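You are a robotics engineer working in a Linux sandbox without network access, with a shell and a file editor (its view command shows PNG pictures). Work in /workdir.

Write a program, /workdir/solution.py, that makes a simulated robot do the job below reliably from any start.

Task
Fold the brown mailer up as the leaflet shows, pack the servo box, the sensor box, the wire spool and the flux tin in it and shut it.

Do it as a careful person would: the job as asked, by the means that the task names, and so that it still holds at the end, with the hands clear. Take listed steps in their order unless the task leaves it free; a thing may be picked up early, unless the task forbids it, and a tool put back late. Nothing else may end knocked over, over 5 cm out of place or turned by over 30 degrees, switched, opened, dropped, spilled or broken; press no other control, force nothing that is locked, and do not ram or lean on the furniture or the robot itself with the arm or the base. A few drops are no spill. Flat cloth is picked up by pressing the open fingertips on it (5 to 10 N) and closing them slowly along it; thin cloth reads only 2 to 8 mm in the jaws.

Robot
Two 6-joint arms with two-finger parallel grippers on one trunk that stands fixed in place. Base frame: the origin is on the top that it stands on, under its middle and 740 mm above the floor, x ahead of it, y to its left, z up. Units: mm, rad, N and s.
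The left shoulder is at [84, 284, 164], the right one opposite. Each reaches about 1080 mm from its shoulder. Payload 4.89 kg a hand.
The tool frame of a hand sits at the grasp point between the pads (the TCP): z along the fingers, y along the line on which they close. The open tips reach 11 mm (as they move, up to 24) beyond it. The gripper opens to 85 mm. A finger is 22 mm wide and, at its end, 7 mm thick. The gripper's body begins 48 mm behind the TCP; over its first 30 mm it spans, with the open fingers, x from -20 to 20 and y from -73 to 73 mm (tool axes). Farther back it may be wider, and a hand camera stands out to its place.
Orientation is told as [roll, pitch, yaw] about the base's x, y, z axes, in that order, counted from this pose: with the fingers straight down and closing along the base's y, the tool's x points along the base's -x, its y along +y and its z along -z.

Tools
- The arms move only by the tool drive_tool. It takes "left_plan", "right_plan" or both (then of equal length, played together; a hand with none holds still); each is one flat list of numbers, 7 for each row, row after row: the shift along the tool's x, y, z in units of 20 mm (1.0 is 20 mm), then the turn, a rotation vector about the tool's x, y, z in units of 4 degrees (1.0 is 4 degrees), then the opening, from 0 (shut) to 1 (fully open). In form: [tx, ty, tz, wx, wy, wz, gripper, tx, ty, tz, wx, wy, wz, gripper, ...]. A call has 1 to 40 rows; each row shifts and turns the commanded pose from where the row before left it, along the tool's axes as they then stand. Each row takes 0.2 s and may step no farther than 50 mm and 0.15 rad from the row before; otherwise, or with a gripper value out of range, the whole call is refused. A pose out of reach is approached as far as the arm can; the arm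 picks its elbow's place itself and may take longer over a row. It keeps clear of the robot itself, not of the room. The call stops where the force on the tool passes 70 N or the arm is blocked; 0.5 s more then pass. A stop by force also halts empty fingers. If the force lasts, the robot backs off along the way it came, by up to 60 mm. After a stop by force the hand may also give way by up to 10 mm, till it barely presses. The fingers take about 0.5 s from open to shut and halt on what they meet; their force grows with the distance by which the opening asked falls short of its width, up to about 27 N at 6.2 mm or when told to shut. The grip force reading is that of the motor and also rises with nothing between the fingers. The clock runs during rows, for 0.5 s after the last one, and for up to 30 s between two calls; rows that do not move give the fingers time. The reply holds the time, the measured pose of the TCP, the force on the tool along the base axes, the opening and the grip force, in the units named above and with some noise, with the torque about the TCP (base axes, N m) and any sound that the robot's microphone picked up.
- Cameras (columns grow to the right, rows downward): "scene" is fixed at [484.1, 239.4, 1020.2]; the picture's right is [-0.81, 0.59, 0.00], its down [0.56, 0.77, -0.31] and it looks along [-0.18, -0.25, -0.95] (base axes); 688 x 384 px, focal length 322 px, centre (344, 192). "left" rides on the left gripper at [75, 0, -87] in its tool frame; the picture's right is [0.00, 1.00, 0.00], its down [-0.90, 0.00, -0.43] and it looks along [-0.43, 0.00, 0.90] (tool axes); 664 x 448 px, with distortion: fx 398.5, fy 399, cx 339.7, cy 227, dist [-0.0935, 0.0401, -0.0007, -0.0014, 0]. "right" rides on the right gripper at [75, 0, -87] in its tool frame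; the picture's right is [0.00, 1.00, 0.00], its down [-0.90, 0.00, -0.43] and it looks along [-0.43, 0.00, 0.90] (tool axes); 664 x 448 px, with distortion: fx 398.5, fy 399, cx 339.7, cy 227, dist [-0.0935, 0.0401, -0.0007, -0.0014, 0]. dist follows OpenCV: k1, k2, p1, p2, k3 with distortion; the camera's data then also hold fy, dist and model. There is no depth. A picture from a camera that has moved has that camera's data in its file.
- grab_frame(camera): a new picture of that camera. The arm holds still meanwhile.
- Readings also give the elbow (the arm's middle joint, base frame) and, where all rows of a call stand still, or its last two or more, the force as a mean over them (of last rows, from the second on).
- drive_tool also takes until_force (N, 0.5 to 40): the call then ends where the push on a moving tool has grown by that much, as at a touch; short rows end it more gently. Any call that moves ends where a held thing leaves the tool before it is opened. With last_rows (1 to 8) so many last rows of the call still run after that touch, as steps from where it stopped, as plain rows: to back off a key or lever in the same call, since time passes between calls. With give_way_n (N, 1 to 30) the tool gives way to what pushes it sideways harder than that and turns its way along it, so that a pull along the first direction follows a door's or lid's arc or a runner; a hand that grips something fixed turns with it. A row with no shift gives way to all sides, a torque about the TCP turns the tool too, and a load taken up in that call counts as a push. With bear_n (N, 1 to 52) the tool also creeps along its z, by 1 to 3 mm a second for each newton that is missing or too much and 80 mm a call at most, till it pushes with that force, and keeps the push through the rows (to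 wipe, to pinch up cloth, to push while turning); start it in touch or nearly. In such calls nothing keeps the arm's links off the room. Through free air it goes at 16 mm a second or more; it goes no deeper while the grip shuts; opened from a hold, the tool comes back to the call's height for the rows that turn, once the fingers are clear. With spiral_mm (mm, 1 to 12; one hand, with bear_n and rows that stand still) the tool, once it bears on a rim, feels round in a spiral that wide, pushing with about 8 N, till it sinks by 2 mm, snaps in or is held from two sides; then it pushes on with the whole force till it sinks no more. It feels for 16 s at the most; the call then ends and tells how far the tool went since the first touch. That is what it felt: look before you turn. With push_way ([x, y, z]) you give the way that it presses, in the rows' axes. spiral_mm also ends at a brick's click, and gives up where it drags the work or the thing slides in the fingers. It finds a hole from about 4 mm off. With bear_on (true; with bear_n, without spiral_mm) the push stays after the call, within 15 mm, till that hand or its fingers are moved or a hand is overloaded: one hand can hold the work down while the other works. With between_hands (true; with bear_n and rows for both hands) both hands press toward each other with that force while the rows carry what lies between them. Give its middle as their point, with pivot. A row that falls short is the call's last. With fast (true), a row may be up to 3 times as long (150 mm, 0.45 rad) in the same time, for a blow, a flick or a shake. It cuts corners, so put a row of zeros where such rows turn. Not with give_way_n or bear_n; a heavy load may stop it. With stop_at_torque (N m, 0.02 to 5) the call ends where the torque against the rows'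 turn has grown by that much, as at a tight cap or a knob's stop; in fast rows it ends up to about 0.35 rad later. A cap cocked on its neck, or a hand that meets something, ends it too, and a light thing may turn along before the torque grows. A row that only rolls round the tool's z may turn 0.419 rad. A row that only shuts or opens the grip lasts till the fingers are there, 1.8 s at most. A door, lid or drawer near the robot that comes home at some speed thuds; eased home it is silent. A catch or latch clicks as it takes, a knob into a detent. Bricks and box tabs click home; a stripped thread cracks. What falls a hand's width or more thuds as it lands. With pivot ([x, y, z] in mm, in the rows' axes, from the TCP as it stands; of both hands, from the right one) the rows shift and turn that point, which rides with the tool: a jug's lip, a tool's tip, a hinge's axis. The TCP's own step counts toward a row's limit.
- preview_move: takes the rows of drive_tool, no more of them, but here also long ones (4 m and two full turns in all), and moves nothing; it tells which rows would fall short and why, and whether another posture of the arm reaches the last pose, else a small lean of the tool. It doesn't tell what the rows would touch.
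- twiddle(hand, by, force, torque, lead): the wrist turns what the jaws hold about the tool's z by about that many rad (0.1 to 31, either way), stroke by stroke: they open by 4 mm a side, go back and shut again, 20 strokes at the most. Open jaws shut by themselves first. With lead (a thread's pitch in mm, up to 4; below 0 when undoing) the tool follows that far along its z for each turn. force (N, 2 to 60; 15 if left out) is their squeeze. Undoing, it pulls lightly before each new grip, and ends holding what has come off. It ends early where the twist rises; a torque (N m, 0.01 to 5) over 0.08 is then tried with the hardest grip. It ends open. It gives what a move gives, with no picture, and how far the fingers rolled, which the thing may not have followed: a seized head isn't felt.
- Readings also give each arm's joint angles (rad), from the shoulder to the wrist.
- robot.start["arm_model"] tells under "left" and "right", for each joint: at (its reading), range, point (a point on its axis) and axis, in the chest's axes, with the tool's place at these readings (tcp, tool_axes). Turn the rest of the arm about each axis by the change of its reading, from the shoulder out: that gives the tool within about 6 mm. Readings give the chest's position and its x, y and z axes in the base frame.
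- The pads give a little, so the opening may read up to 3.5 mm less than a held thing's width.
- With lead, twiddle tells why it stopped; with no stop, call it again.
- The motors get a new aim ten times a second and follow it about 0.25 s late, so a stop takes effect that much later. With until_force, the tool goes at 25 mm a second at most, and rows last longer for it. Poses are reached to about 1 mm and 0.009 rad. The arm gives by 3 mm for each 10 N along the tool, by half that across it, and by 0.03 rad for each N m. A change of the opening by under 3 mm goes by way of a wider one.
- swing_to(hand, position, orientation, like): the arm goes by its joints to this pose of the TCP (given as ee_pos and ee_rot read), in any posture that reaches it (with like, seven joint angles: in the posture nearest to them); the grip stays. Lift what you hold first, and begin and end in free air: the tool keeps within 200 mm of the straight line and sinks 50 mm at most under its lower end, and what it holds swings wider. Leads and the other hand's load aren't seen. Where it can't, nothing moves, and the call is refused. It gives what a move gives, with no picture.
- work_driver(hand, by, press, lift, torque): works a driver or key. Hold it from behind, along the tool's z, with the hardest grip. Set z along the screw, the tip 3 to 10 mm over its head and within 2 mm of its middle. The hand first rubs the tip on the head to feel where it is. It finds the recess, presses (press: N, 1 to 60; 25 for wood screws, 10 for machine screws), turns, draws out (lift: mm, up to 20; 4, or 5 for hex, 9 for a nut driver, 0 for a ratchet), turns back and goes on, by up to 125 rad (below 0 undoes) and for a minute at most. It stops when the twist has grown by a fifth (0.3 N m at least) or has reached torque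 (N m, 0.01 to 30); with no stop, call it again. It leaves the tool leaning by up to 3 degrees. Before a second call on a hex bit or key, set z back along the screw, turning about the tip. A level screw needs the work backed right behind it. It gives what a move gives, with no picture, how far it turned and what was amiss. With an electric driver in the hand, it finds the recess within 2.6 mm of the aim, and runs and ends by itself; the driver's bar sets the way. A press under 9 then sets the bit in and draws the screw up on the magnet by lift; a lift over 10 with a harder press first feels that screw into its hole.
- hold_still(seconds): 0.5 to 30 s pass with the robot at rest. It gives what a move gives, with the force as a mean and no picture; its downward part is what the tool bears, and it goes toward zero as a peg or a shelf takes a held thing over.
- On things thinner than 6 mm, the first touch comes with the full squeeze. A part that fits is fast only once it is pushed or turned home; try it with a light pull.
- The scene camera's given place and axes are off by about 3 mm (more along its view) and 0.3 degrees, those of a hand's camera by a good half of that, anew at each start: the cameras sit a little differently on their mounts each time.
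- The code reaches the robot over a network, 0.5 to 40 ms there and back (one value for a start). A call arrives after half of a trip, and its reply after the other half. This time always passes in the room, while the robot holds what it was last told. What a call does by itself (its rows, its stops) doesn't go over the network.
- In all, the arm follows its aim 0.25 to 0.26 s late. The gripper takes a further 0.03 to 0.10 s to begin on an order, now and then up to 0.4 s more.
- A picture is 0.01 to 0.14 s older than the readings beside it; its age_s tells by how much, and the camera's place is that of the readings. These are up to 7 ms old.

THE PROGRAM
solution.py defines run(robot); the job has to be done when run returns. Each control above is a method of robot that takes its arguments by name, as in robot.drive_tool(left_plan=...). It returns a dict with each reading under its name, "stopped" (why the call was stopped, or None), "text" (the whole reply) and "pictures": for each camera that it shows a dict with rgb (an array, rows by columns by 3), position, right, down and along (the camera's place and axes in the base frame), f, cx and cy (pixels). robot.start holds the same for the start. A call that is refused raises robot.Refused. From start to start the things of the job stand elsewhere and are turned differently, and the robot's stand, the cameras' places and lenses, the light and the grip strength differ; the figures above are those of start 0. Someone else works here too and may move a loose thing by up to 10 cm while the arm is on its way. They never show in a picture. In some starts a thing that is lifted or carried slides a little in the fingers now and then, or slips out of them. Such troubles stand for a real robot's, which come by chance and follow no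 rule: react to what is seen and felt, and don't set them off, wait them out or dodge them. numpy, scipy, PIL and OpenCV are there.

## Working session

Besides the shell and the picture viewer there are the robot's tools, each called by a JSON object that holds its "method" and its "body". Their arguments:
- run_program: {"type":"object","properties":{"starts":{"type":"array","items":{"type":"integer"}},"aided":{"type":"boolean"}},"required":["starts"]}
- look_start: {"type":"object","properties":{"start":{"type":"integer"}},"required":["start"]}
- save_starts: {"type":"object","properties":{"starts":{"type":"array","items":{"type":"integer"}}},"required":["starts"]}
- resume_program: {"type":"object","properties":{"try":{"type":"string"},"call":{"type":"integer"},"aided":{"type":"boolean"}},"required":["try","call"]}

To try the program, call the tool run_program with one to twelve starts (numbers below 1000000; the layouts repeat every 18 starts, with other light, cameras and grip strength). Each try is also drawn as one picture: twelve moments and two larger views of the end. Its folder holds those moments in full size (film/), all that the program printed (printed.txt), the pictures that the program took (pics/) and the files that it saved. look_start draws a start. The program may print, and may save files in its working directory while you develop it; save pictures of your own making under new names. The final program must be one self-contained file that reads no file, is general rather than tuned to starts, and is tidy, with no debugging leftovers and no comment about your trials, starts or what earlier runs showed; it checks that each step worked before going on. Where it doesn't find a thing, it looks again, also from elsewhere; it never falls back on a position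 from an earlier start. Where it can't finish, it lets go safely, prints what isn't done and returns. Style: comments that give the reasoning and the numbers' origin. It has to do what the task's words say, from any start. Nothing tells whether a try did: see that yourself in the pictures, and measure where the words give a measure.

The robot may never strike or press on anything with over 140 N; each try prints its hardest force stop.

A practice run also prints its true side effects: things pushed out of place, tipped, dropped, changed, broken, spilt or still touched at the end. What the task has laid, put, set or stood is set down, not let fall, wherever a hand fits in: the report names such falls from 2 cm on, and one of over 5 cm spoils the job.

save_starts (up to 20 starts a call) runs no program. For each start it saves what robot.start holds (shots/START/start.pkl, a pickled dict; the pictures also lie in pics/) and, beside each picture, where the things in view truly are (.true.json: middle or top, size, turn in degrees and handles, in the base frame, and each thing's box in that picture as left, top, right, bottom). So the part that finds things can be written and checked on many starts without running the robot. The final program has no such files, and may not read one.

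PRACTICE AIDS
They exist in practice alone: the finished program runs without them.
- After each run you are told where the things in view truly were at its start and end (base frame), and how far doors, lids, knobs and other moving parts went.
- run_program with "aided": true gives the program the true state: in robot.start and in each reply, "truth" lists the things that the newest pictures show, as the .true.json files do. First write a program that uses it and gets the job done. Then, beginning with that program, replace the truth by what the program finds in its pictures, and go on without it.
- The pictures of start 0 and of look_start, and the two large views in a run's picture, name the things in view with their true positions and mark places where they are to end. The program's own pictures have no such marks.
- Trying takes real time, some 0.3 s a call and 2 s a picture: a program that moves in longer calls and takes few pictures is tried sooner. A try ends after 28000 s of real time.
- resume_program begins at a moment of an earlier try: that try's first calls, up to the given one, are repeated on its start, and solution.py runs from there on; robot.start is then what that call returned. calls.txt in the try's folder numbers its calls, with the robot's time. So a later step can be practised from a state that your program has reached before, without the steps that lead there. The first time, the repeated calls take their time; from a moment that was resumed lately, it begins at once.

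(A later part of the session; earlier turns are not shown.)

```bash
cd /workdir; cat src/74_work.py
```

```text
# ---------------------------------------------------------------------------- working
HOLD_FORCE, DRAG_FORCE = 37.0, 7.0
ENTRY_FORCE, JAM_FORCE = 8, 32  # a hand that comes in should meet nothing, and no crease takes more than 20 N
DRAG_SHARE, DRAG_STROKE = 0.75, 100.0  # the card follows the fingertips by only this share of their way
DRAG_GRIPS = [hold for hold in ON_FLOOR + ON_LID if hold.cost < 1.5 and abs(hold.p[3, 0] + 18 * hold.R[3, 0, 2]) < 5]
LEANS = (0, 15, -15, 30, -30, 45, -45)
Grasp = collections.namedtuple("Grasp", "merit hand grip opening")


class Worker(Lookout):
    """Carries moves out."""

    def __init__(self, robot):
        super().__init__(robot)
        self.grasp = None  # the last one with which a thing was taken
        self.barred = []  # places to which the mailer could not be slid from the present one

    def press(self, hand, way, newtons, farthest):
        """Go on that way, by so many mm at most, till the hand presses with this force."""
        arms = self.arms
        z = arms.aim[hand][1][:, 2]
        give = 0.15 * (way + z * (z @ way))  # the arm gives 0.3 mm per N along the tool, half that across
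        gone = 0.0
        while gone < farthest:
            missing = newtons + arms.force(hand) @ way
            if missing < 0.15 * newtons:
                return
            step = give * missing if missing < newtons - 3 else way * min(2.5, newtons * give @ way)
            arms.shift(hand, step, step=2, rest=2)
            gone += length(step)
        raise Trouble(f"the {hand} hand met nothing to press on")

    def take_hold(self, hand, hold, *keep_off, newtons=HOLD_FORCE):
        """The other arm first gets clear of the hold and of some more sets of balls."""
        if self.holding == (hand, hold):
            try:
                return self.park(OTHER[hand], *keep_off) if keep_off else None
            except Trouble:
                pass
        self.let_go()
        arms = self.arms
        self.clear_away(OTHER[hand], self.swept(hand, hold), *keep_off)
        self.travel(hand, *hold.poses(self.mailer, entering=True)[0], hold.opening)
        self.glance(hand)
        poses, (p, R) = hold.poses(self.mailer, entering=True), hold.poses(self.mailer)[3]
        arms.vet(hand, poses[1:] + [(p - (0 if hold.clamps else 0.3 * newtons) * EZ, R)])
        arms.drive(hand, poses[1:3], step=25, rest=1)
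        arms.drive(hand, poses[3:], step=5, rest=2)
        self.holding = hand, hold
        if not hold.clamps:
            return self.press(hand, -EZ, newtons, 22)
        arms.drive(hand, [], 0, rest=4)
        if not 1.0 < arms.width(hand) < 14:
            raise Trouble("the fingers missed the card")
        if hold.entry[0] is not hold.p:
            arms.drive(hand, hold.poses(self.mailer)[3:], step=2)
            self.press(hand, -EZ, 7, 6)
            self.set_back_wall(hand)

    def set_back_wall(self, hand):
        """The hand that has a back ear in its jaws turns the wall till the pictures show it at BACK_HELD."""
        for _ in range(3):
            self.mailer = self.mailer.folded({"back": BACK_HELD})
            lid = self.mailer.folds["lid"]
            self.look(limits={"back": (78, 97), "lid": (lid - 8, lid + 8)}, keenness=0.6)
            lack = BACK_HELD - self.mailer.folds["back"]
            if abs(lack) < 1.7:
                return
            self.arms.drive(hand, [self.mailer.to_base(*with_back_wall(*self.in_mailer(hand), lack))], step=2, rest=2)
        self.mailer = self.mailer.folded({"back": BACK_HELD})

    def let_go(self):
        if self.holding:
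            hand, hold = self.holding
            way_out = self.swept(hand, hold)
            if ball_gap(*way_out, *self.arms.balls(OTHER[hand])).min() < HANDS_GAP + 6:
                with contextlib.suppress(Trouble):
                    self.park(OTHER[hand], way_out)
            poses, self.holding = hold.poses(self.mailer), None
            poses = [(p + (self.arms.aim[hand][0] - poses[3][0]) * [1, 1, 0], R) for p, R in poses]
            if hold.clamps:
                self.arms.drive(hand, [], hold.opening, rest=3)
            self.arms.drive(hand, poses[2:3], step=4)
            self.arms.drive(hand, poses[1::-1], step=30)

    def retreat(self):
        """After a step that went wrong, each hand leaves the card along its fingers, the holding one last."""
        arms, card = self.arms, list(self.mailer.slabs().values())
        for hand in HANDS:
            p, R = arms.aim[hand]
            if not (self.holding and self.holding[0] == hand) and min(slab_gap(card, *arms.balls(hand)), p[2] - 50) < 20:
                with contextlib.suppress(Trouble):
                    if not arms.opening[hand] and arms.width(hand) > 1 and arms.carrying != hand:
                        arms.drive(hand, [], arms.width(hand) + 14, rest=3)
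                    arms.drive(hand, [(p + 3 * EZ - 15 * R[:, 2], R)], step=4)
                    arms.drive(hand, [(p + 10 * EZ - 80 * R[:, 2], R)], step=15)
        with contextlib.suppress(Trouble):
            self.let_go()

    def in_mailer(self, hand):
        """A hand's aim in the mailer's frame."""
        p, R = self.arms.aim[hand]
        return self.mailer.from_base(p), self.mailer.axes.T @ R

    def slide(self, hand, grip, chain):
        """Slide the mailer over the table through a chain of places, or drag it a stroke along that."""
        if not grip.clamps:
            chain = chain[np.r_[0, np.cumsum(length(np.diff(chain[:, :2], axis=0)))] < DRAG_STROKE]
            chain = chain[0] + (chain - chain[0]) / DRAG_SHARE
            p, axes = placed(chain, grip.p[[1, 3]])
            chain = chain[:max(np.cumprod(self.room.pose_slack(hand, p, axes[:, None] @ grip.R[[1, 3]], grip.opening)[0].min(1) > -4).sum(), 2)]
        p, axes = placed(chain, grip.p)
        R, rims = axes @ grip.R[3], placed(chain, rim_points(self.mailer.folds))[0]
        passed = self.room.pose_slack(hand, np.vstack([p[:, 3], p[-1]]), np.vstack([R, R[[-1] * 4]]), grip.opening)[2:]
        self.take_hold(hand, grip, passed, (rims, np.full(rims.shape[1], 10.0)), newtons=DRAG_FORCE)
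        start, (held, held_axes) = self.mailer.place, self.in_mailer(hand)
        p, R = placed(chain, held[None])[0][:, 0], axes @ held_axes
        try:
            if grip.clamps:
                self.arms.drive(hand, zip(p + EZ, R), step=18)
                self.arms.drive(hand, [(p[-1], R[-1])], rest=1)
            else:
                self.arms.drive(hand, zip(p, R), step=2.5, rest=2)
        finally:  # the mailer has come along as far as the hand got
            p, R = self.arms.aim[hand]
            yaw = np.degrees(np.arctan2(*(R @ held_axes.T)[1::-1, 0]))
            place = np.r_[(p - turn(EZ, yaw) @ held)[:2], yaw]
            self.mailer = self.mailer.moved(*place if grip.clamps else start + DRAG_SHARE * (place - start) * [1, 1, 0])
        if not grip.clamps:
            self.let_go()
            self.look(place=12.0)

    def grips_to_slide(self):
        """The holds by which the mailer can be slid: first the plainest ones, then all."""
        folds = self.mailer.folds
        if folds["front"] > 70:
            grips = ON_FRONT + [hold for s in SIDES if latched(folds, s) for hold in ON_DOUBLE_WALL[s]]
        else:
            grips = [grip for grip in DRAG_GRIPS if grip.p[3, 1] < LID_Y or folds["back"] < 5]
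        grips = [grip for grip, slack in zip(grips, usable(grips, [folds])) if slack > 0]
        plain = [grip for grip in grips if self.holding and grip is self.holding[1]
                 or grip.cost < 0.7 and (abs(grip.p[3, 0]) < 40 or abs(grip.p[3, 1]) < 10)]
        return [some for some in (plain, grips) if some]

    def make_room(self, task, hands=HANDS, elsewhere=False):
        """Slide the mailer to where the hands are less cramped at a task, and from where they can get it
        away again. Returns whether there was such a place."""
        def merit_at(place):
            if any(length((place - other) * SWEEP) < 80 for other in self.barred + [self.mailer.place] * elsewhere):
                return -np.inf
            return (task.staff(self.room, self.mailer.moved(*place), None, hands) or [-np.inf])[0] + roominess(self.room, place)

        def merit_with_exit(place):
            merit = merit_at(place)
            if np.isfinite(merit) and grips[0].clamps:
                p, R = self.mailer.moved(*place).to_base(np.array([g.p for g in grips]), np.array([g.R for g in grips]))
                merit += comfort(max(self.room.pose_slack(hand, p, R, 36.0, True)[0].min(1).max() for hand in HANDS) - 8)
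            return merit

        for grips in self.grips_to_slide():
            found = Places(self.room, self.mailer, grips, self.holding).best(merit_with_exit, task.ideal - 3)
            if found and found[0] > merit_at(self.mailer.place) + 1:
                self.barred.append(found[3][-1])
                self.slide(*found[1:])
                self.barred.clear()
                return True
        return False

    def prepare(self, task):
        """Bring the hands into place for a task. Returns the working hand and its move."""
        staffing = task.staff(self.room, self.mailer, self.holding)
        if staffing is None:
            raise NoWay("the hands cannot get at the mailer")
        _, hand, move, hold = staffing
        if hold:
            self.take_hold(OTHER[hand], hold)
        else:
            self.let_go()
            self.clear_away(OTHER[hand], self.swept(hand, move))
        self.travel(hand, *move.poses(self.mailer)[0], move.openings[0])
        self.glance(hand)
        self.arms.vet(hand, move.poses(self.mailer)[1:])
        return hand, move

    def pick(self, hand, move):
        """Start a flat flap by the friction of the fingertips on its rim."""
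        arms, mailer = self.arms, self.mailer
        poses = move.poses(mailer)
        (above, R), out = poses[1], mailer.axes @ move.out
        for newtons in move.newtons + np.array([0, 1, 2]):
            arms.drive(hand, poses[1:2], step=25, rest=2)
            # The tips have to bear lightly on the table to meet a rim that is only 3 mm high.
            arms.shift(hand, -EZ * (7.0 + arms.pose(hand)[0][2] - above[2]), step=3, rest=2)
            arms.shift(hand, 0.3 * max(arms.force(hand)[2] - 1.5, 0) * EZ - 6 * out, step=3, rest=2)
            self.press(hand, -out, newtons, 16)
            start = arms.aim[hand][0] * [1, 1, 0] + EZ * (above[2] - 6)
            start, radius = start - out, move.radius - 0.3 * newtons
            angles = np.radians(np.r_[0:6:1.5, 6:move.angle:3, move.angle])
            arms.drive(hand, [(start + radius * ((np.cos(a) - 1) * out + np.sin(a) * EZ), R) for a in angles], rest=15)
            lifted = length(arms.force(hand)) > 1.8
            arms.drive(hand, poses[3:], step=12)
            if lifted:
                return
        raise Trouble("the flap keeps slipping off the fingertips")

    def push(self, hand, move, dwell=0.0, tilt=0):
        """Push a flap over, hold it there while the crease takes its set, and ease it back. A side flap
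        that lies flat is first laid on the fingertips by tilting the mailer."""
        poses = move.poses(self.mailer)
        self.arms.guarded(hand, poses[1:2], ENTRY_FORCE, step=25)
        if tilt:
            holder = self.holding[0]
            level = self.arms.aim[holder]
            self.arms.drive(holder, [self.mailer.to_base(*tilted(*self.in_mailer(holder), tilt))], step=3)
            self.arms.drive(hand, poses[2:3], step=8)
            self.arms.drive(holder, [level], step=3)
        self.arms.guarded(hand, poses[2:move.peak + 1], JAM_FORCE, step=8, rest=1)
        self.arms.wait(dwell)
        self.arms.drive(hand, poses[move.peak + 1:-1], step=12)
        self.arms.drive(hand, poses[-1:], step=30)

    def roll(self, hand, move):
        """Roll a side flap in, squeeze it against the outer wall till its tabs drop into their slots, and press it home.
        Returns whether they were heard to click."""
        arms, poses = self.arms, move.poses(self.mailer)
        clicks = arms.clicks
        arms.guarded(hand, poses[1:2], ENTRY_FORCE, step=25)
        for opening, keys in itertools.groupby(range(2, move.peak + 1), lambda k: move.openings[k]):
            arms.drive(hand, [poses[k] for k in keys], opening, step=7, rest=1)
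        arms.wait(3)
        (first, R), (last, _), rubbed, above, top, away = poses[-6:]
        astride = move.openings[-6]
        arms.drive(hand, [(first, R)], astride, step=5, rest=2)
        # The hand follows the closing fingers, so that the outer one stays on its wall.
        for asked in [*np.arange(astride - 7, 0, -7), 0, 0]:
            width = max(asked, arms.width(hand) - 7, 10)
            arms.drive(hand, [(last + (first - last) * (width - 11) / (astride - 11), R)], asked, rest=2)
        arms.drive(hand, [rubbed], step=2, rest=2)
        if arms.clicks == clicks:
            arms.shift(hand, -4 * EZ, step=2, rest=2)
        # Easing off slowly gives the tabs time to drop.
        for asked in (7, 10.2, ASTRIDE):
            arms.drive(hand, [], asked, rest=3)
        arms.drive(hand, [above], step=20)
        arms.drive(hand, [top], 0, step=4, rest=2)
        arms.shift(hand, -14 * EZ, step=2, rest=2, until_force=25)
        arms.wait(2)
        arms.drive(hand, [above], step=5)
        arms.drive(hand, [away], step=25)
        return arms.clicks > clicks

    def bend(self, hand, move, dwell):
        """Grip a flap, turn it, and let it go where it comes to rest."""
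        arms, poses = self.arms, move.poses(self.mailer)
        arms.drive(hand, poses[1:3], step=20, rest=1)
        arms.drive(hand, [], 0, rest=4)
        arms.drive(hand, poses[3:move.peak + 1], step=6)
        arms.wait(dwell)
        arms.drive(hand, poses[move.peak + 1:-2], step=6)
        arms.drive(hand, [], move.openings[-1], rest=3)
        arms.drive(hand, poses[-2:], step=20)

    def tuck_in(self, hand, move):
        """Swing the lid over, feel the tuck flap in behind the front wall, and press the lid down."""
        arms, poses = self.arms, move.poses(self.mailer)
        arms.guarded(hand, poses[1:2], ENTRY_FORCE, step=25)
        arms.drive(hand, poses[2:-6], step=6, rest=1)
        for deeper in (0, 3, 6):
            entry = [(p + deeper * self.mailer.axes @ [0, 0.85, -0.5], R) for p, R in poses[-7:-4]]
            arms.drive(hand, entry[:1], step=3, rest=1)
            if not arms.drive(hand, entry[1:], step=3, rest=1, until_force=10):
                break
        arms.drive(hand, poses[-4:-3], step=4, rest=1)
        self._press_lid(hand, poses[-3:-1], poses[-1])

    def try_lid(self, hand, move):
        """Feel whether the lid is right down, which the pictures show poorly. One that is not is pressed."""
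        above, near, probe, home = move.poses(self.mailer)
        self.arms.drive(hand, [near], step=20, rest=1)
        proud = self.arms.drive(hand, [probe], step=2, rest=2, until_force=2.5)
        if proud:
            self._press_lid(hand, [home], above)
        else:
            self.arms.drive(hand, [above], step=25)
        return not proud

    def _press_lid(self, hand, poses, away):
        arms = self.arms
        arms.drive(hand, poses + [(poses[-1][0] - 8 * EZ, poses[-1][1])], step=3, rest=2, until_force=18)
        self.press(hand, -EZ, 12, 12)
        arms.wait(12)
        arms.shift(hand, 8 * EZ, step=1.5)
        arms.drive(hand, [away], step=20)

    def best_grasp(self, thing, grips, hands=HANDS):
        """The best Grasp among some grips, or None."""
        near = [other.slab() for other in self.things if other.name != thing.name and other.place is not None]
        near += [slab for slab in self.mailer.slabs().values() if slab.corners()[:, 2].max() > CARD]
        room, options = copy.copy(self.room), []
        room.things = [self.leaflet]
        for hand, width, spare in itertools.product(hands, {grip[2] for grip in grips}, (20, 9)):
            some = [grip for grip in grips if grip[2] == width]
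            p, R = (np.array(part)[:, None] for part in zip(*[thing.gripped(*grip) for grip in some]))
            slack, q, balls, radii = room.pose_slack(hand, p - np.array([0, 30, 65, 100])[:, None] * R[..., 2], R.repeat(4, 1), width + spare)
            merits = (comfort(slack.min(1) + 2) + comfort(3 * (slab_gap(near, balls, radii).min(1) + 3)) + spare / 10
                      - length((q[:, -1] - self.arms.joints(hand)) * JOINT_SWEEP) / 600)
            options += [Grasp(merit - abs(grip[1]) / 15, hand, grip, width + spare) for merit, grip in zip(merits, some) if np.isfinite(merit)]
        return max(options, default=None)

    def pick_up(self, thing, grips, hand):
        """The thing is sought once more from just above it."""
        arms = self.arms
        for _ in range(3):
            grasp, was = self.best_grasp(thing, grips, [hand]), thing.place
            if grasp is None:
                raise Surprise(f"the {thing.name} is out of this hand's reach")
            p, R = thing.gripped(*grasp.grip)
            self.clear_away(OTHER[hand], self.room.pose_slack(hand, p - np.outer([0, 100], R[:, 2]), np.array([R, R]), grasp.opening)[2:])
            self.travel(hand, p - 100 * R[:, 2], R, grasp.opening)
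            # A thing that was missed at a place and then found there after all is only washed out by glare.
            if not self.note_things(self.view(hand), [thing]) and length(thing.missed_at - was[:2]) > 6:
                thing.missed_at = was[:2]
                raise Surprise(f"the {thing.name} does not show where it was")
            if length((thing.place - was)[:2]) < 8 and abs(thing.place[2] - was[2]) < 10:
                break
        p, R = thing.gripped(*grasp.grip)
        arms.drive(hand, [(p - 35 * R[:, 2], R)], step=25)
        if arms.drive(hand, [(p, R)], step=5, rest=1, until_force=8):
            raise Surprise(f"a finger came down on the {thing.name}")
        arms.drive(hand, [], 0, rest=4)
        self.grasp, arms.carrying = grasp, hand
        self.check_load(thing)
        arms.drive(hand, [(p + 10 * EZ, R)], step=5)
        arms.drive(hand, [(p + 10 * EZ - 60 * R[:, 2], R)], step=20)

    def set_down(self, thing):
        """Set the thing that a hand carries down at its place on the board or the table."""
        arms, (_, hand, grip, opening) = self.arms, self.grasp
        p, R = thing.gripped(*grip)
        self.travel(hand, p + 10 * EZ - 75 * R[:, 2], R, 0)
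        self.check_load(thing)
        arms.drive(hand, [(p + 28 * EZ, R)], step=15)
        arms.drive(hand, [(p - 8 * EZ, R)], step=3, until_force=3)
        if arms.pose(hand)[0][2] > p[2] + 12:
            arms.shift(hand, 60 * EZ, step=15)
            raise Surprise(f"something is in the way of the {thing.name}")
        arms.carrying = None
        arms.drive(hand, [], opening, rest=3)
        arms.drive(hand, [(p - 100 * R[:, 2], R)], step=15, rest=2)

    def unload(self):
        """Set a carried thing down on whatever lies under it."""
        arms, hand = self.arms, self.arms.carrying
        if hand:
            arms.shift(hand, -EZ * (arms.aim[hand][0][2] - 15), step=5, until_force=3)
            arms.carrying = None
            arms.drive(hand, [], self.grasp.opening, rest=3)
            arms.shift(hand, 80 * EZ, step=15)

    def bring_out(self, thing):
        """A thing close to an arm's foot or to a wall can only be taken by a leaning hand. It is
        moved to a free spot nearby, from which it can be taken upright."""
        self.note_things(self.view_points(thing.slab().origin + ring(120, 0, 8), (380, 460)), [other for other in self.things if not other.packed])
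        for other in self.things:
            if other.place is None:
                self.search(other)
        grasp, rng, best = self.best_grasp(thing, thing.grips(LEANS)), np.random.default_rng(3), (-np.inf, None)
        if grasp is None:
            raise NoWay(f"no hand gets at the {thing.name}")
        about = [other.slab() for other in self.things if other is not thing and other.place is not None]
        about += list(self.mailer.slabs().values())
        for shift in rng.normal(size=(400, 3)) * [1, 1, 0.6] * np.linspace(60, 220, 400)[:, None]:
            moved = copy.copy(thing)
            moved.place = thing.place + shift
            around = moved.place * [1, 1, 0] + ring(42, 0, 8)
            feet = {self.support(point) for point in around}
            if feet in ({0.0}, {BOARD_TOP}) and slab_gap(about, around + 10 * EZ, 0) > 8 and self.room.on_table(around).min() > 20:
                moved.foot = feet.pop()
                grasps = self.best_grasp(moved, [grasp.grip], [grasp.hand]), self.best_grasp(moved, thing.grips())
                if all(grasps):
                    best = max(best, (sum(g.merit for g in grasps) - length(shift) / 100, moved), key=lambda spot: spot[0])
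            if best[0] > -1:
                break
        if best[1] is None:
            raise Trouble(f"there is no free spot for the {thing.name}")
        self.pick_up(thing, [grasp.grip], grasp.hand)
        self.set_down(best[1])
        thing.place, thing.foot = best[1].place, best[1].foot
        self.note_things(self.view(grasp.hand), [thing])

    def check_load(self, thing):
        if abs(self.arms.width(self.grasp.hand) - self.grasp.grip[2]) > 4:
            self.arms.carrying = None
            raise Surprise(f"the {thing.name} is not in the fingers")

    def stow(self, hand, move, thing):
        """Lower a thing till it stands on the floor, and let go of it."""
        arms = self.arms
        while True:
            self.travel(hand, *move.poses(self.mailer)[0], 0)
            self.check_load(thing)
            try:
                view = self.glance(hand)
                break
            except Surprise:
                self.look(place=8.0)
        slid = thing.slide_in(view, *arms.pose(hand))
        poses = [(p - slid * R[:, 0], R) for p, R in move.poses(self.mailer)]
        arms.drive(hand, poses[1:2], step=20)
        if not arms.drive(hand, poses[2:3], step=5, until_force=4):
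            arms.shift(hand, -12 * EZ, step=2, until_force=3)
        if arms.pose(hand)[0][2] > poses[3][0][2] + 12:
            raise Surprise(f"something is in the way of the {thing.name}")
        arms.carrying = None
        arms.drive(hand, [], move.opening, rest=3)
        thing.place, thing.foot = self.spot_for(thing), CARD
        arms.shift(hand, 10 * EZ, step=5)
        arms.drive(hand, poses[:1], step=20, rest=2)
        if not self.note_things(self.view(hand), [thing]):
            with contextlib.suppress(Trouble):  # it was felt to stand on the floor, so it is there unless it shows elsewhere
                self.search(thing)
```

```bash
cd /workdir; cat src/80_job.py src/50_robot.py
```

```text
# ---------------------------------------------------------------------------- the job
STARTED = 11.0  # a flap that stands this steep lets the fingertips in under its rim
MOST_TRIES, MOST_MISHAPS = 5, 10
SPRUNG_LIDS = [{"lid": lid, "tuck": 70.0} for lid in (42.0, 53.0, 62.0)]  # about SET_SHARE of a right angle


class Step:
    """A piece of folding: its task, the Worker's method that carries it out, and what Lookout.look is to expect after it."""

    def __init__(self, name, make_task, action, outcomes, limits):
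        self.name, self.make_task, self.action, self.outcomes, self.limits = name, make_task, action, outcomes, limits

    def task(self):
        return self.make_task()


def side_name(s):
    return "right" if s > 0 else "left"


class Job(Worker):
    """Each stage of the leaflet lists the steps that the pictures show to be still open; they are done till none is left."""

    def __init__(self, robot):
        super().__init__(robot)
        self.tries, self.rng = collections.Counter(), np.random.default_rng(2)
        self.owed = None  # the arguments of a look that has to be taken before anything else is done
        self.clicked, self.lid_down = {s: False for s in SIDES}, False

    def short(self, name, angle, good, enough):
        """Whether a step is due. After two tries, less will do."""
        return angle < (good if self.tries[name] < 2 else enough)

    def pushes(self, dwell, tilt=0):
        return functools.partial(self.push, dwell=dwell, tilt=tilt)

    def wall_steps(self, F):
        """Flat card cannot be gripped, so each wall is first started by its outermost rim."""
        def ears(wall, value):
            return {(wall + " ear", s): value for s in SIDES}

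        def start_front():
            """Once started, the wall no longer passes under the mast, and a blank that is still long may be wedged for good."""
            sequel = Task(front_pushes({**F, "front": 22}), ON_FLOOR) if F["back"] < 28 else None
            return Task(picks(F, ["front"], [(x, -WALL_Y - WALL_HEIGHT) for x in (-55, -32, 32, 55)], 50, 15), ON_FLOOR, sequel=sequel)

        if F["front"] < STARTED:
            yield Step("start the front wall", start_front, self.pick, [{"front": 22}], {"front": (0, 60)})
        elif self.short("fold the front wall", F["front"], 83, 76):
            yield Step("fold the front wall", lambda: Task(front_pushes(F), ON_FLOOR), self.pushes(10),
                       [{"front": 87, **ears("front", -10)}, {}], {"front": (0, 105), **ears("front", (-35, 10))})
        if F["back"] < 28 and F["back"] + F["lid"] + F["tuck"] < STARTED:
            yield Step("start the tuck flap", lambda: Task(picks(F, ["tuck"], [(x, TUCK_END) for x in (-30, 0, 30)], 55, 15), ON_LID),
                       self.pick, [{"tuck": 23}], {"tuck": (0, 60)})
        elif F["back"] < 28:
            yield Step("raise the back wall", lambda: Task(back_raises(F), ON_FLOOR + ON_SIDE_FLAPS), self.pushes(2),
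                       [{"back": 44}, {}], {"back": (0, 75), "tuck": (0, 50)})
        elif self.short("fold the back wall", F["back"], 70, 62):
            yield Step("fold the back wall", lambda: Task(back_overbends(F), lid_stops(F), ("lid", "tuck")), self.pushes(10),
                       [{"back": 80, "lid": -29, **ears("back", -7)}, {}],
                       {"back": (30, 100), "lid": (-50, 20), "tuck": (0, 50), **ears("back", (-35, 10))})

    def ear_steps(self, F):
        for s, wall in itertools.product(SIDES, ("back", "front")):
            ear, name = (wall + " ear", s), f"fold the {side_name(s)} {wall} ear"
            if self.short(name, F[ear], 79, 70):
                yield Step(name, lambda ear=ear: Task(ear_pushes(F, ear), ON_FRONT), self.pushes(10), [{ear: 87}, {}],
                           {ear: (-25, 115), wall: (F[wall] - 14, F[wall] + 6)})

    def side_steps(self, F):
        """One side is finished before the other is begun, for its double wall is what keeps the box square."""
        for s in sorted(SIDES, key=lambda s: -F["outer", s]):
            outer, top, inner = double_wall(s)[:3]
            name, caught = f"roll the {side_name(s)} side in", latched(F, -s)
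            if latched(F, s) and (self.clicked[s] or self.tries[name] >= 3):
                continue
            if F[outer] < 25 and F[top] < 25:
                yield Step(f"raise the {side_name(s)} side", lambda s=s: Task(side_raises(F, s), ON_DOUBLE_WALL[-s] if caught else ON_FRONT, tilt=s),
                           self.pushes(3, s), [{outer: 47}, {}], {outer: (0, 90)})
            else:
                moves = (side_rolls if F[top] + F[inner] < 50 else side_rerolls)({**F, "back": 90}, s)
                holds = (ON_DOUBLE_WALL[-s],) if caught else (ear_clamps(F, -s), [("back ear", -s)])
                yield Step(name, lambda moves=moves, holds=holds: Task(moves, *holds), functools.partial(self.latch, s=s),
                           [{**{panel: 90 for panel in double_wall(s)}, "back": 89}, {outer: 50, top: 42, inner: 67}, {}],
                           {outer: (20, 62), top: (32, 70), inner: (46, 90), "back": (65, 95)})
            if F[outer] > 25:
                return

    def latch(self, hand, move, s):
        self.clicked[s] = self.roll(hand, move)
        self.let_go()

    def wing_steps(self, F):
        for s in SIDES:
            wing, name = ("wing", s), f"fold the {side_name(s)} wing"
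            if F["lid"] < 30 and self.short(name, F[wing], 87, 82):
                yield Step(name, lambda s=s: Task(wing_pushes(F, s), tuck_clamps(F), ["tuck"]), self.pushes(10),
                           [{wing: 93}, {}], {wing: (-10, 130)})

    def lid_steps(self, F):
        holds = wall_top_holds(1) + wall_top_holds(-1), double_wall(1) + double_wall(-1)
        sights = [{}], {"lid": (-40, 70), "tuck": (20, 130)}
        if F["lid"] < 30 and self.short("bend the tuck flap", F["tuck"], 45, 35):
            yield Step("bend the tuck flap", lambda: Task(tuck_bends(F), *holds), functools.partial(self.bend, dwell=8),
                       [{"tuck": 58}, {}], {"tuck": (10, 110), "lid": (F["lid"] - 14, F["lid"] + 25)})
        elif not shut(F):
            yield Step("tuck the lid in", lambda: Task(lid_sweeps(F), *holds), self.shut_lid, *sights)
        elif not self.lid_down:
            yield Step("see that the lid stays down", lambda: Task(lid_presses(F)), self.check_lid, *sights)

    def shut_lid(self, hand, move):
        self.lid_down = False
        self.tuck_in(hand, move)
        self.see_lid()

    def check_lid(self, hand, move):
        self.lid_down = self.try_lid(hand, move)
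        self.see_lid()

    def see_lid(self):
        """The hands keep clear of a lid that has sprung up till they have seen that it has not."""
        self.mailer = self.mailer.folded(SPRUNG_LIDS[1])
        self.let_go()
        if not self.might_be(SPRUNG_LIDS).any():
            self.mailer = self.mailer.folded({"lid": 90.0, "tuck": 90.0})

    def next_step(self, steps, slides, mishaps):
        """The first step that the hands can do in comfort; failing that, the mailer is slid, and None is returned.
        The more often that was done already, the less comfort is asked for."""
        merits = []
        if mishaps in (3, 6, 8) and not slides and self.make_room(steps[0].task, elsewhere=True):
            return None
        for step in steps:
            step.task.shake(self.rng, 2 * max(mishaps, self.tries[step.name] - 1))
            merits.append((step.task.staff(self.room, self.mailer, self.holding) or [-np.inf])[0] - step.task.ideal)
            if merits[-1] > -(7 if self.mailer.folds["front"] > 70 else 12) - 4 * slides - mishaps:
                return step
        if slides < 8 and any(self.make_room(step.task) for step in steps):
            return None
        if not np.nanmax(merits + [-np.inf]) > -np.inf:
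            raise NoWay(f"the hands find no way to {steps[0].name}")
        return steps[np.nanargmax(merits)]

    def recover(self, trouble, mishaps):
        """Get the hands off the mailer. If that has not helped before, the arms start afresh from plain postures."""
        print(f"({trouble})")
        self.room.caution = np.clip(self.room.caution + trouble.caution, -8, 15)
        self.owed = self.owed or dict(place=8.0)
        self.retreat()
        lost = isinstance(trouble, Lost)
        if mishaps % 2 == 0:
            for hand in HANDS + HANDS[:1]:
                with contextlib.suppress(Trouble):
                    self.go_home(hand)
        if lost and mishaps > 1:
            self.seek_mailer()

    def catch_up(self):
        if self.owed:
            self.look(**self.owed)
            self.owed = None

    def carry_out(self, step):
        hand, move = self.prepare(step.task)
        print(step.name)
        self.tries[step.name] += 1
        # If the step is broken off, it is likeliest that nothing has changed.
        self.doubted, self.owed = False, dict(outcomes=step.outcomes[::-1], limits=step.limits, place=8.0)
        step.action(hand, move)
        self.owed = dict(outcomes=step.outcomes, limits=step.limits)
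        self.catch_up()

    def fold(self, stage):
        slides = mishaps = 0
        while True:
            try:
                self.catch_up()
                steps = list(stage(self.mailer.folds))
                if not steps or self.tries[steps[0].name] >= MOST_TRIES:
                    break
                step = self.next_step([step for step in steps if self.tries[step.name] < MOST_TRIES], slides, mishaps)
                slides = 0 if step else slides + 1
                if step:
                    self.carry_out(step)
                    mishaps = self.room.caution = 0
            except Trouble as trouble:
                slides, mishaps = 0, mishaps + 1
                if mishaps > MOST_MISHAPS:
                    raise
                self.recover(trouble, mishaps)
        if steps:
            raise Trouble(f"{MOST_TRIES} tries to {steps[0].name} failed")

    def in_place(self, thing, tolerance):
        if thing.place is None:
            return False
        off = self.mailer.from_base(np.r_[thing.place[:2], 0])[:2] - thing.spot
        askew = 0 if thing.round else wrap(thing.place[2] - self.mailer.yaw, 180)
        return length(off) + abs(askew) / 3 < tolerance

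    def fetch(self, thing, mishaps):
        """Bring one thing into the box, or to its spot if it is in there already."""
        task = Task(stowings(self.mailer.folds, thing), fetch_from=thing.slab().origin)

        def ways():
            """(merit, hand, move) for each hand that can both take the thing and stow it."""
            pairs = [(task.staff(self.room, self.mailer, None, [hand]), self.best_grasp(thing, thing.grips(), [hand])) for hand in HANDS]
            return [(staffing[0] + grasp.merit, *staffing[1:3]) for staffing, grasp in pairs if staffing and grasp]

        def draw_near(elsewhere):
            hands = [hand for hand in HANDS if self.best_grasp(thing, thing.grips(), [hand])] or HANDS
            if elsewhere or (task.staff(self.room, self.mailer, None, hands) or [-np.inf])[0] < task.ideal - 7:
                self.make_room(task, hands, elsewhere)
            self.let_go()

        self.let_go()
        if thing.foot != CARD:
            draw_near(mishaps % 3 == 2)
            if (self.best_grasp(thing, thing.grips()) or [-np.inf])[0] < -4:
                self.bring_out(thing)
                draw_near(False)
        if not ways():
            raise NoWay(f"no hand can take the {thing.name} into the box")
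        _, hand, move = max(ways(), key=lambda way: way[0] + self.rng.uniform(0, 5 * mishaps))
        self.clear_away(OTHER[hand], self.swept(hand, move))
        self.pick_up(thing, thing.grips(), hand)
        self.stow(hand, move, thing)
        self.doubted = False

    def put_back(self, thing):
        """A thing that is still in a hand goes back to where it was taken from."""
        with contextlib.suppress(Surprise):
            if self.arms.carrying:
                self.check_load(thing)
                self.set_down(thing)

    def pack(self, thing):
        print(f"pack the {thing.name}")
        for attempt in range(MOST_MISHAPS + 2):
            try:
                self.put_back(thing)
                if self.owed or thing.place is None:
                    self.catch_up()
                    self.search(thing)
                if not self.in_place(thing, 7 + 2 * attempt):
                    self.fetch(thing, attempt)
                thing.packed = self.in_place(thing, 7 + 2 * attempt)
            except Trouble as trouble:
                self.recover(trouble, attempt + 1)
            if thing.packed:
                self.room.caution = 0.0
                return
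        raise Trouble(f"the {thing.name} does not get to its place")

    def stand_clear(self):
        self.let_go()
        for hand in HANDS:
            with contextlib.suppress(Trouble):
                self.park(hand, (self.mailer.origin[None] + BOX_HEIGHT / 2 * EZ, np.array([110.0])))

    def work(self):
        self.survey()
        for stage in (self.wall_steps, self.ear_steps, self.side_steps):
            self.fold(stage)
        for thing in self.things:
            self.pack(thing)
        self.fold(self.wing_steps)
        self.fold(self.lid_steps)
        if self.might_be([{("wing", s): 5.0} for s in SIDES]).any():
            raise Trouble("a wing of the lid may be sticking out")
        self.stand_clear()


def run(robot):
    job = Job(robot)
    try:
        job.work()
        print("The mailer is folded, packed and shut.")
    except (Trouble, robot.Refused) as trouble:
        print(f"Not finished: {trouble}.")
        print("Not packed:", ", ".join(thing.name for thing in job.things if not thing.packed) or "nothing")
        print("The mailer is not known to be shut.")
        with contextlib.suppress(Trouble, robot.Refused):
            if job.mailer:
                job.unload()
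                job.retreat()


# ---------------------------------------------------------------------------- driving
class Arms:
    """The robot's controls in terms of poses in the base frame.

    drive_tool's rows step on from the pose last commanded, not from the measured one, so
    that pose is kept here; its distance from the measured one is what loads a contact."""

    def __init__(self, robot):
        self.robot, self.reply, self.clicks = robot, robot.start, 0
        self.carrying = None  # the hand that has one of the things to pack
        self.trail = {hand: collections.deque(maxlen=30) for hand in HANDS}  # the postures passed in travel
        self.aim = {hand: self.pose(hand) for hand in HANDS}
        self.opening = {hand: min(self.width(hand), FULL_OPENING) for hand in HANDS}

    def pose(self, hand):
        R = Rotation.from_euler("xyz", self.reply[hand + "_ee_rot"]).as_matrix() @ TOOL_DOWN
        return np.array(self.reply[hand + "_ee_pos"], float), R

    def joints(self, hand):
        return np.delete(self.reply[hand + "_joint angles"], 2)  # the third of the seven is a dummy

    def width(self, hand):
        return self.reply[hand + "_gripper_width"]

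    def force(self, hand):
        return np.array(self.reply.get(hand + "_mean force", self.reply[hand + "_force"]), float)

    def balls(self, hand):
        p, R, links = forward_kinematics(hand, self.joints(hand))
        grip, radii = place_gripper(p, R, min(self.width(hand), FULL_OPENING))
        return np.vstack([grip, links]), np.r_[radii, LINK_RADII]

    def drive(self, hand, poses, opening=None, step=45.0, rest=0, **options):
        """Go through the poses in straight lines, in rows of at most step mm, then stand
        for so many rows. Returns whether a touch that was asked for ended the move."""
        if opening is not None:
            self.opening[hand] = float(np.clip(opening, 0, FULL_OPENING))
        aims = self._row_aims(self.aim[hand], poses, step)
        aims += [aims[-1] if aims else self.aim[hand]] * rest
        while aims:
            batch = aims[:40]
            self.reply = self.robot.drive_tool(**self._plan(hand, batch), **options)
            self.aim[hand], stopped = batch[-1], self.reply["stopped"]
            self.clicks += self.reply["text"].count("click")
            # A leaning tool gives by up to 0.5 mm for each newton.
            if not stopped and length(self.pose(hand)[0] - self.aim[hand][0]) < 15 + 0.5 * length(self.force(hand)):
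                aims = aims[40:]
                continue
            other, other_aim = OTHER[hand], self.aim[OTHER[hand]]
            self.aim.update({h: self.pose(h) for h in (HANDS if stopped else [hand])})
            touched = stopped and "as much as was asked" in stopped
            harmless = stopped and "left the tool" in stopped and not self.carrying
            # A stop makes both arms settle where they are, which takes the push off a holding hand.
            if (touched or harmless) and length(other_aim[0] - self.aim[other][0]) > 2:
                self.drive(other, [other_aim], step=3)
            if touched:
                return True
            if not harmless:
                raise Trouble(f"the {hand} arm was stopped: {stopped}") if stopped else Cramped(f"the {hand} arm fell short")
            # Card that springs off the fingers is taken for a dropped thing: go on from there.
            row = re.search(r"row (\d+)", stopped)
            aims = self._row_aims(self.aim[hand], aims[(int(row[1]) if row else len(batch)) - 1:], max(step, 8))
        return False

    def _plan(self, hand, aims):
        rows, grip = [], self.opening[hand] / FULL_OPENING
        for (p, R), (q, Q) in zip([self.aim[hand]] + aims, aims):
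            rows += [*(R.T @ (q - p) / 20), *(Rotation.from_matrix(R.T @ Q).as_rotvec(degrees=True) / 4), grip]
        return {hand + "_plan": [float(x) for x in rows]}

    def vet(self, hand, poses):
        """Ask the robot beforehand, so that no move is broken off halfway."""
        if "fall short" in self.robot.preview_move(**self._plan(hand, poses))["text"]:
            raise Cramped(f"the {hand} arm would fall short")

    @staticmethod
    def _row_aims(start, poses, step):
        aims = [start]
        for q, Q in poses:
            p, R = aims[-1]
            twist = Rotation.from_matrix(R.T @ Q).as_rotvec()
            # Rows may be 50 mm and 0.15 rad long; slow rows also turn slowly.
            count = int(np.ceil(max(length(q - p) / step, length(twist) / min(0.14, 0.03 + step / 100), 1e-6)))
            aims += [(p + t * (q - p), R @ Rotation.from_rotvec(t * twist).as_matrix()) for t in np.arange(1, count + 1) / count]
        return aims[1:]

    def guarded(self, hand, poses, newtons, **options):
        """Drive, but never push harder than this."""
        if self.drive(hand, poses, until_force=newtons, **options):
            raise Trouble(f"the {hand} hand met more than {newtons} N")

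    def shift(self, hand, by, **options):
        p, R = self.aim[hand]
        return self.drive(hand, [(p + by, R)], **options)

    def follow(self, hand, path, opening=None, step=45.0, rest=0):
        """Drive along a path of postures."""
        poses = []
        self.trail[hand].extend(path)
        for a, b in zip(path, path[1:]):
            p, R, _ = forward_kinematics(hand, joint_line(a, b, 5))
            turned = Rotation.from_matrix(np.swapaxes(R[:-1], 1, 2) @ R[1:]).magnitude()
            rows = np.r_[0, np.cumsum(np.maximum(length(np.diff(p, axis=0)) / (0.88 * step), turned / 0.12))]
            marks = np.searchsorted(rows, np.linspace(0, rows[-1], int(rows[-1]) + 2)[1:] - 1e-9)
            poses += [(p[i], R[i]) for i in marks]
        self.drive(hand, poses, opening, step, rest)

    def wait(self, seconds):
        while seconds >= 0.5:
            self.reply = self.robot.hold_still(seconds=min(seconds, 30.0))
            self.clicks += self.reply["text"].count("click")
            seconds -= 30.0

    def picture(self, camera):
        return self.robot.grab_frame(camera=camera)["pictures"][camera]
```

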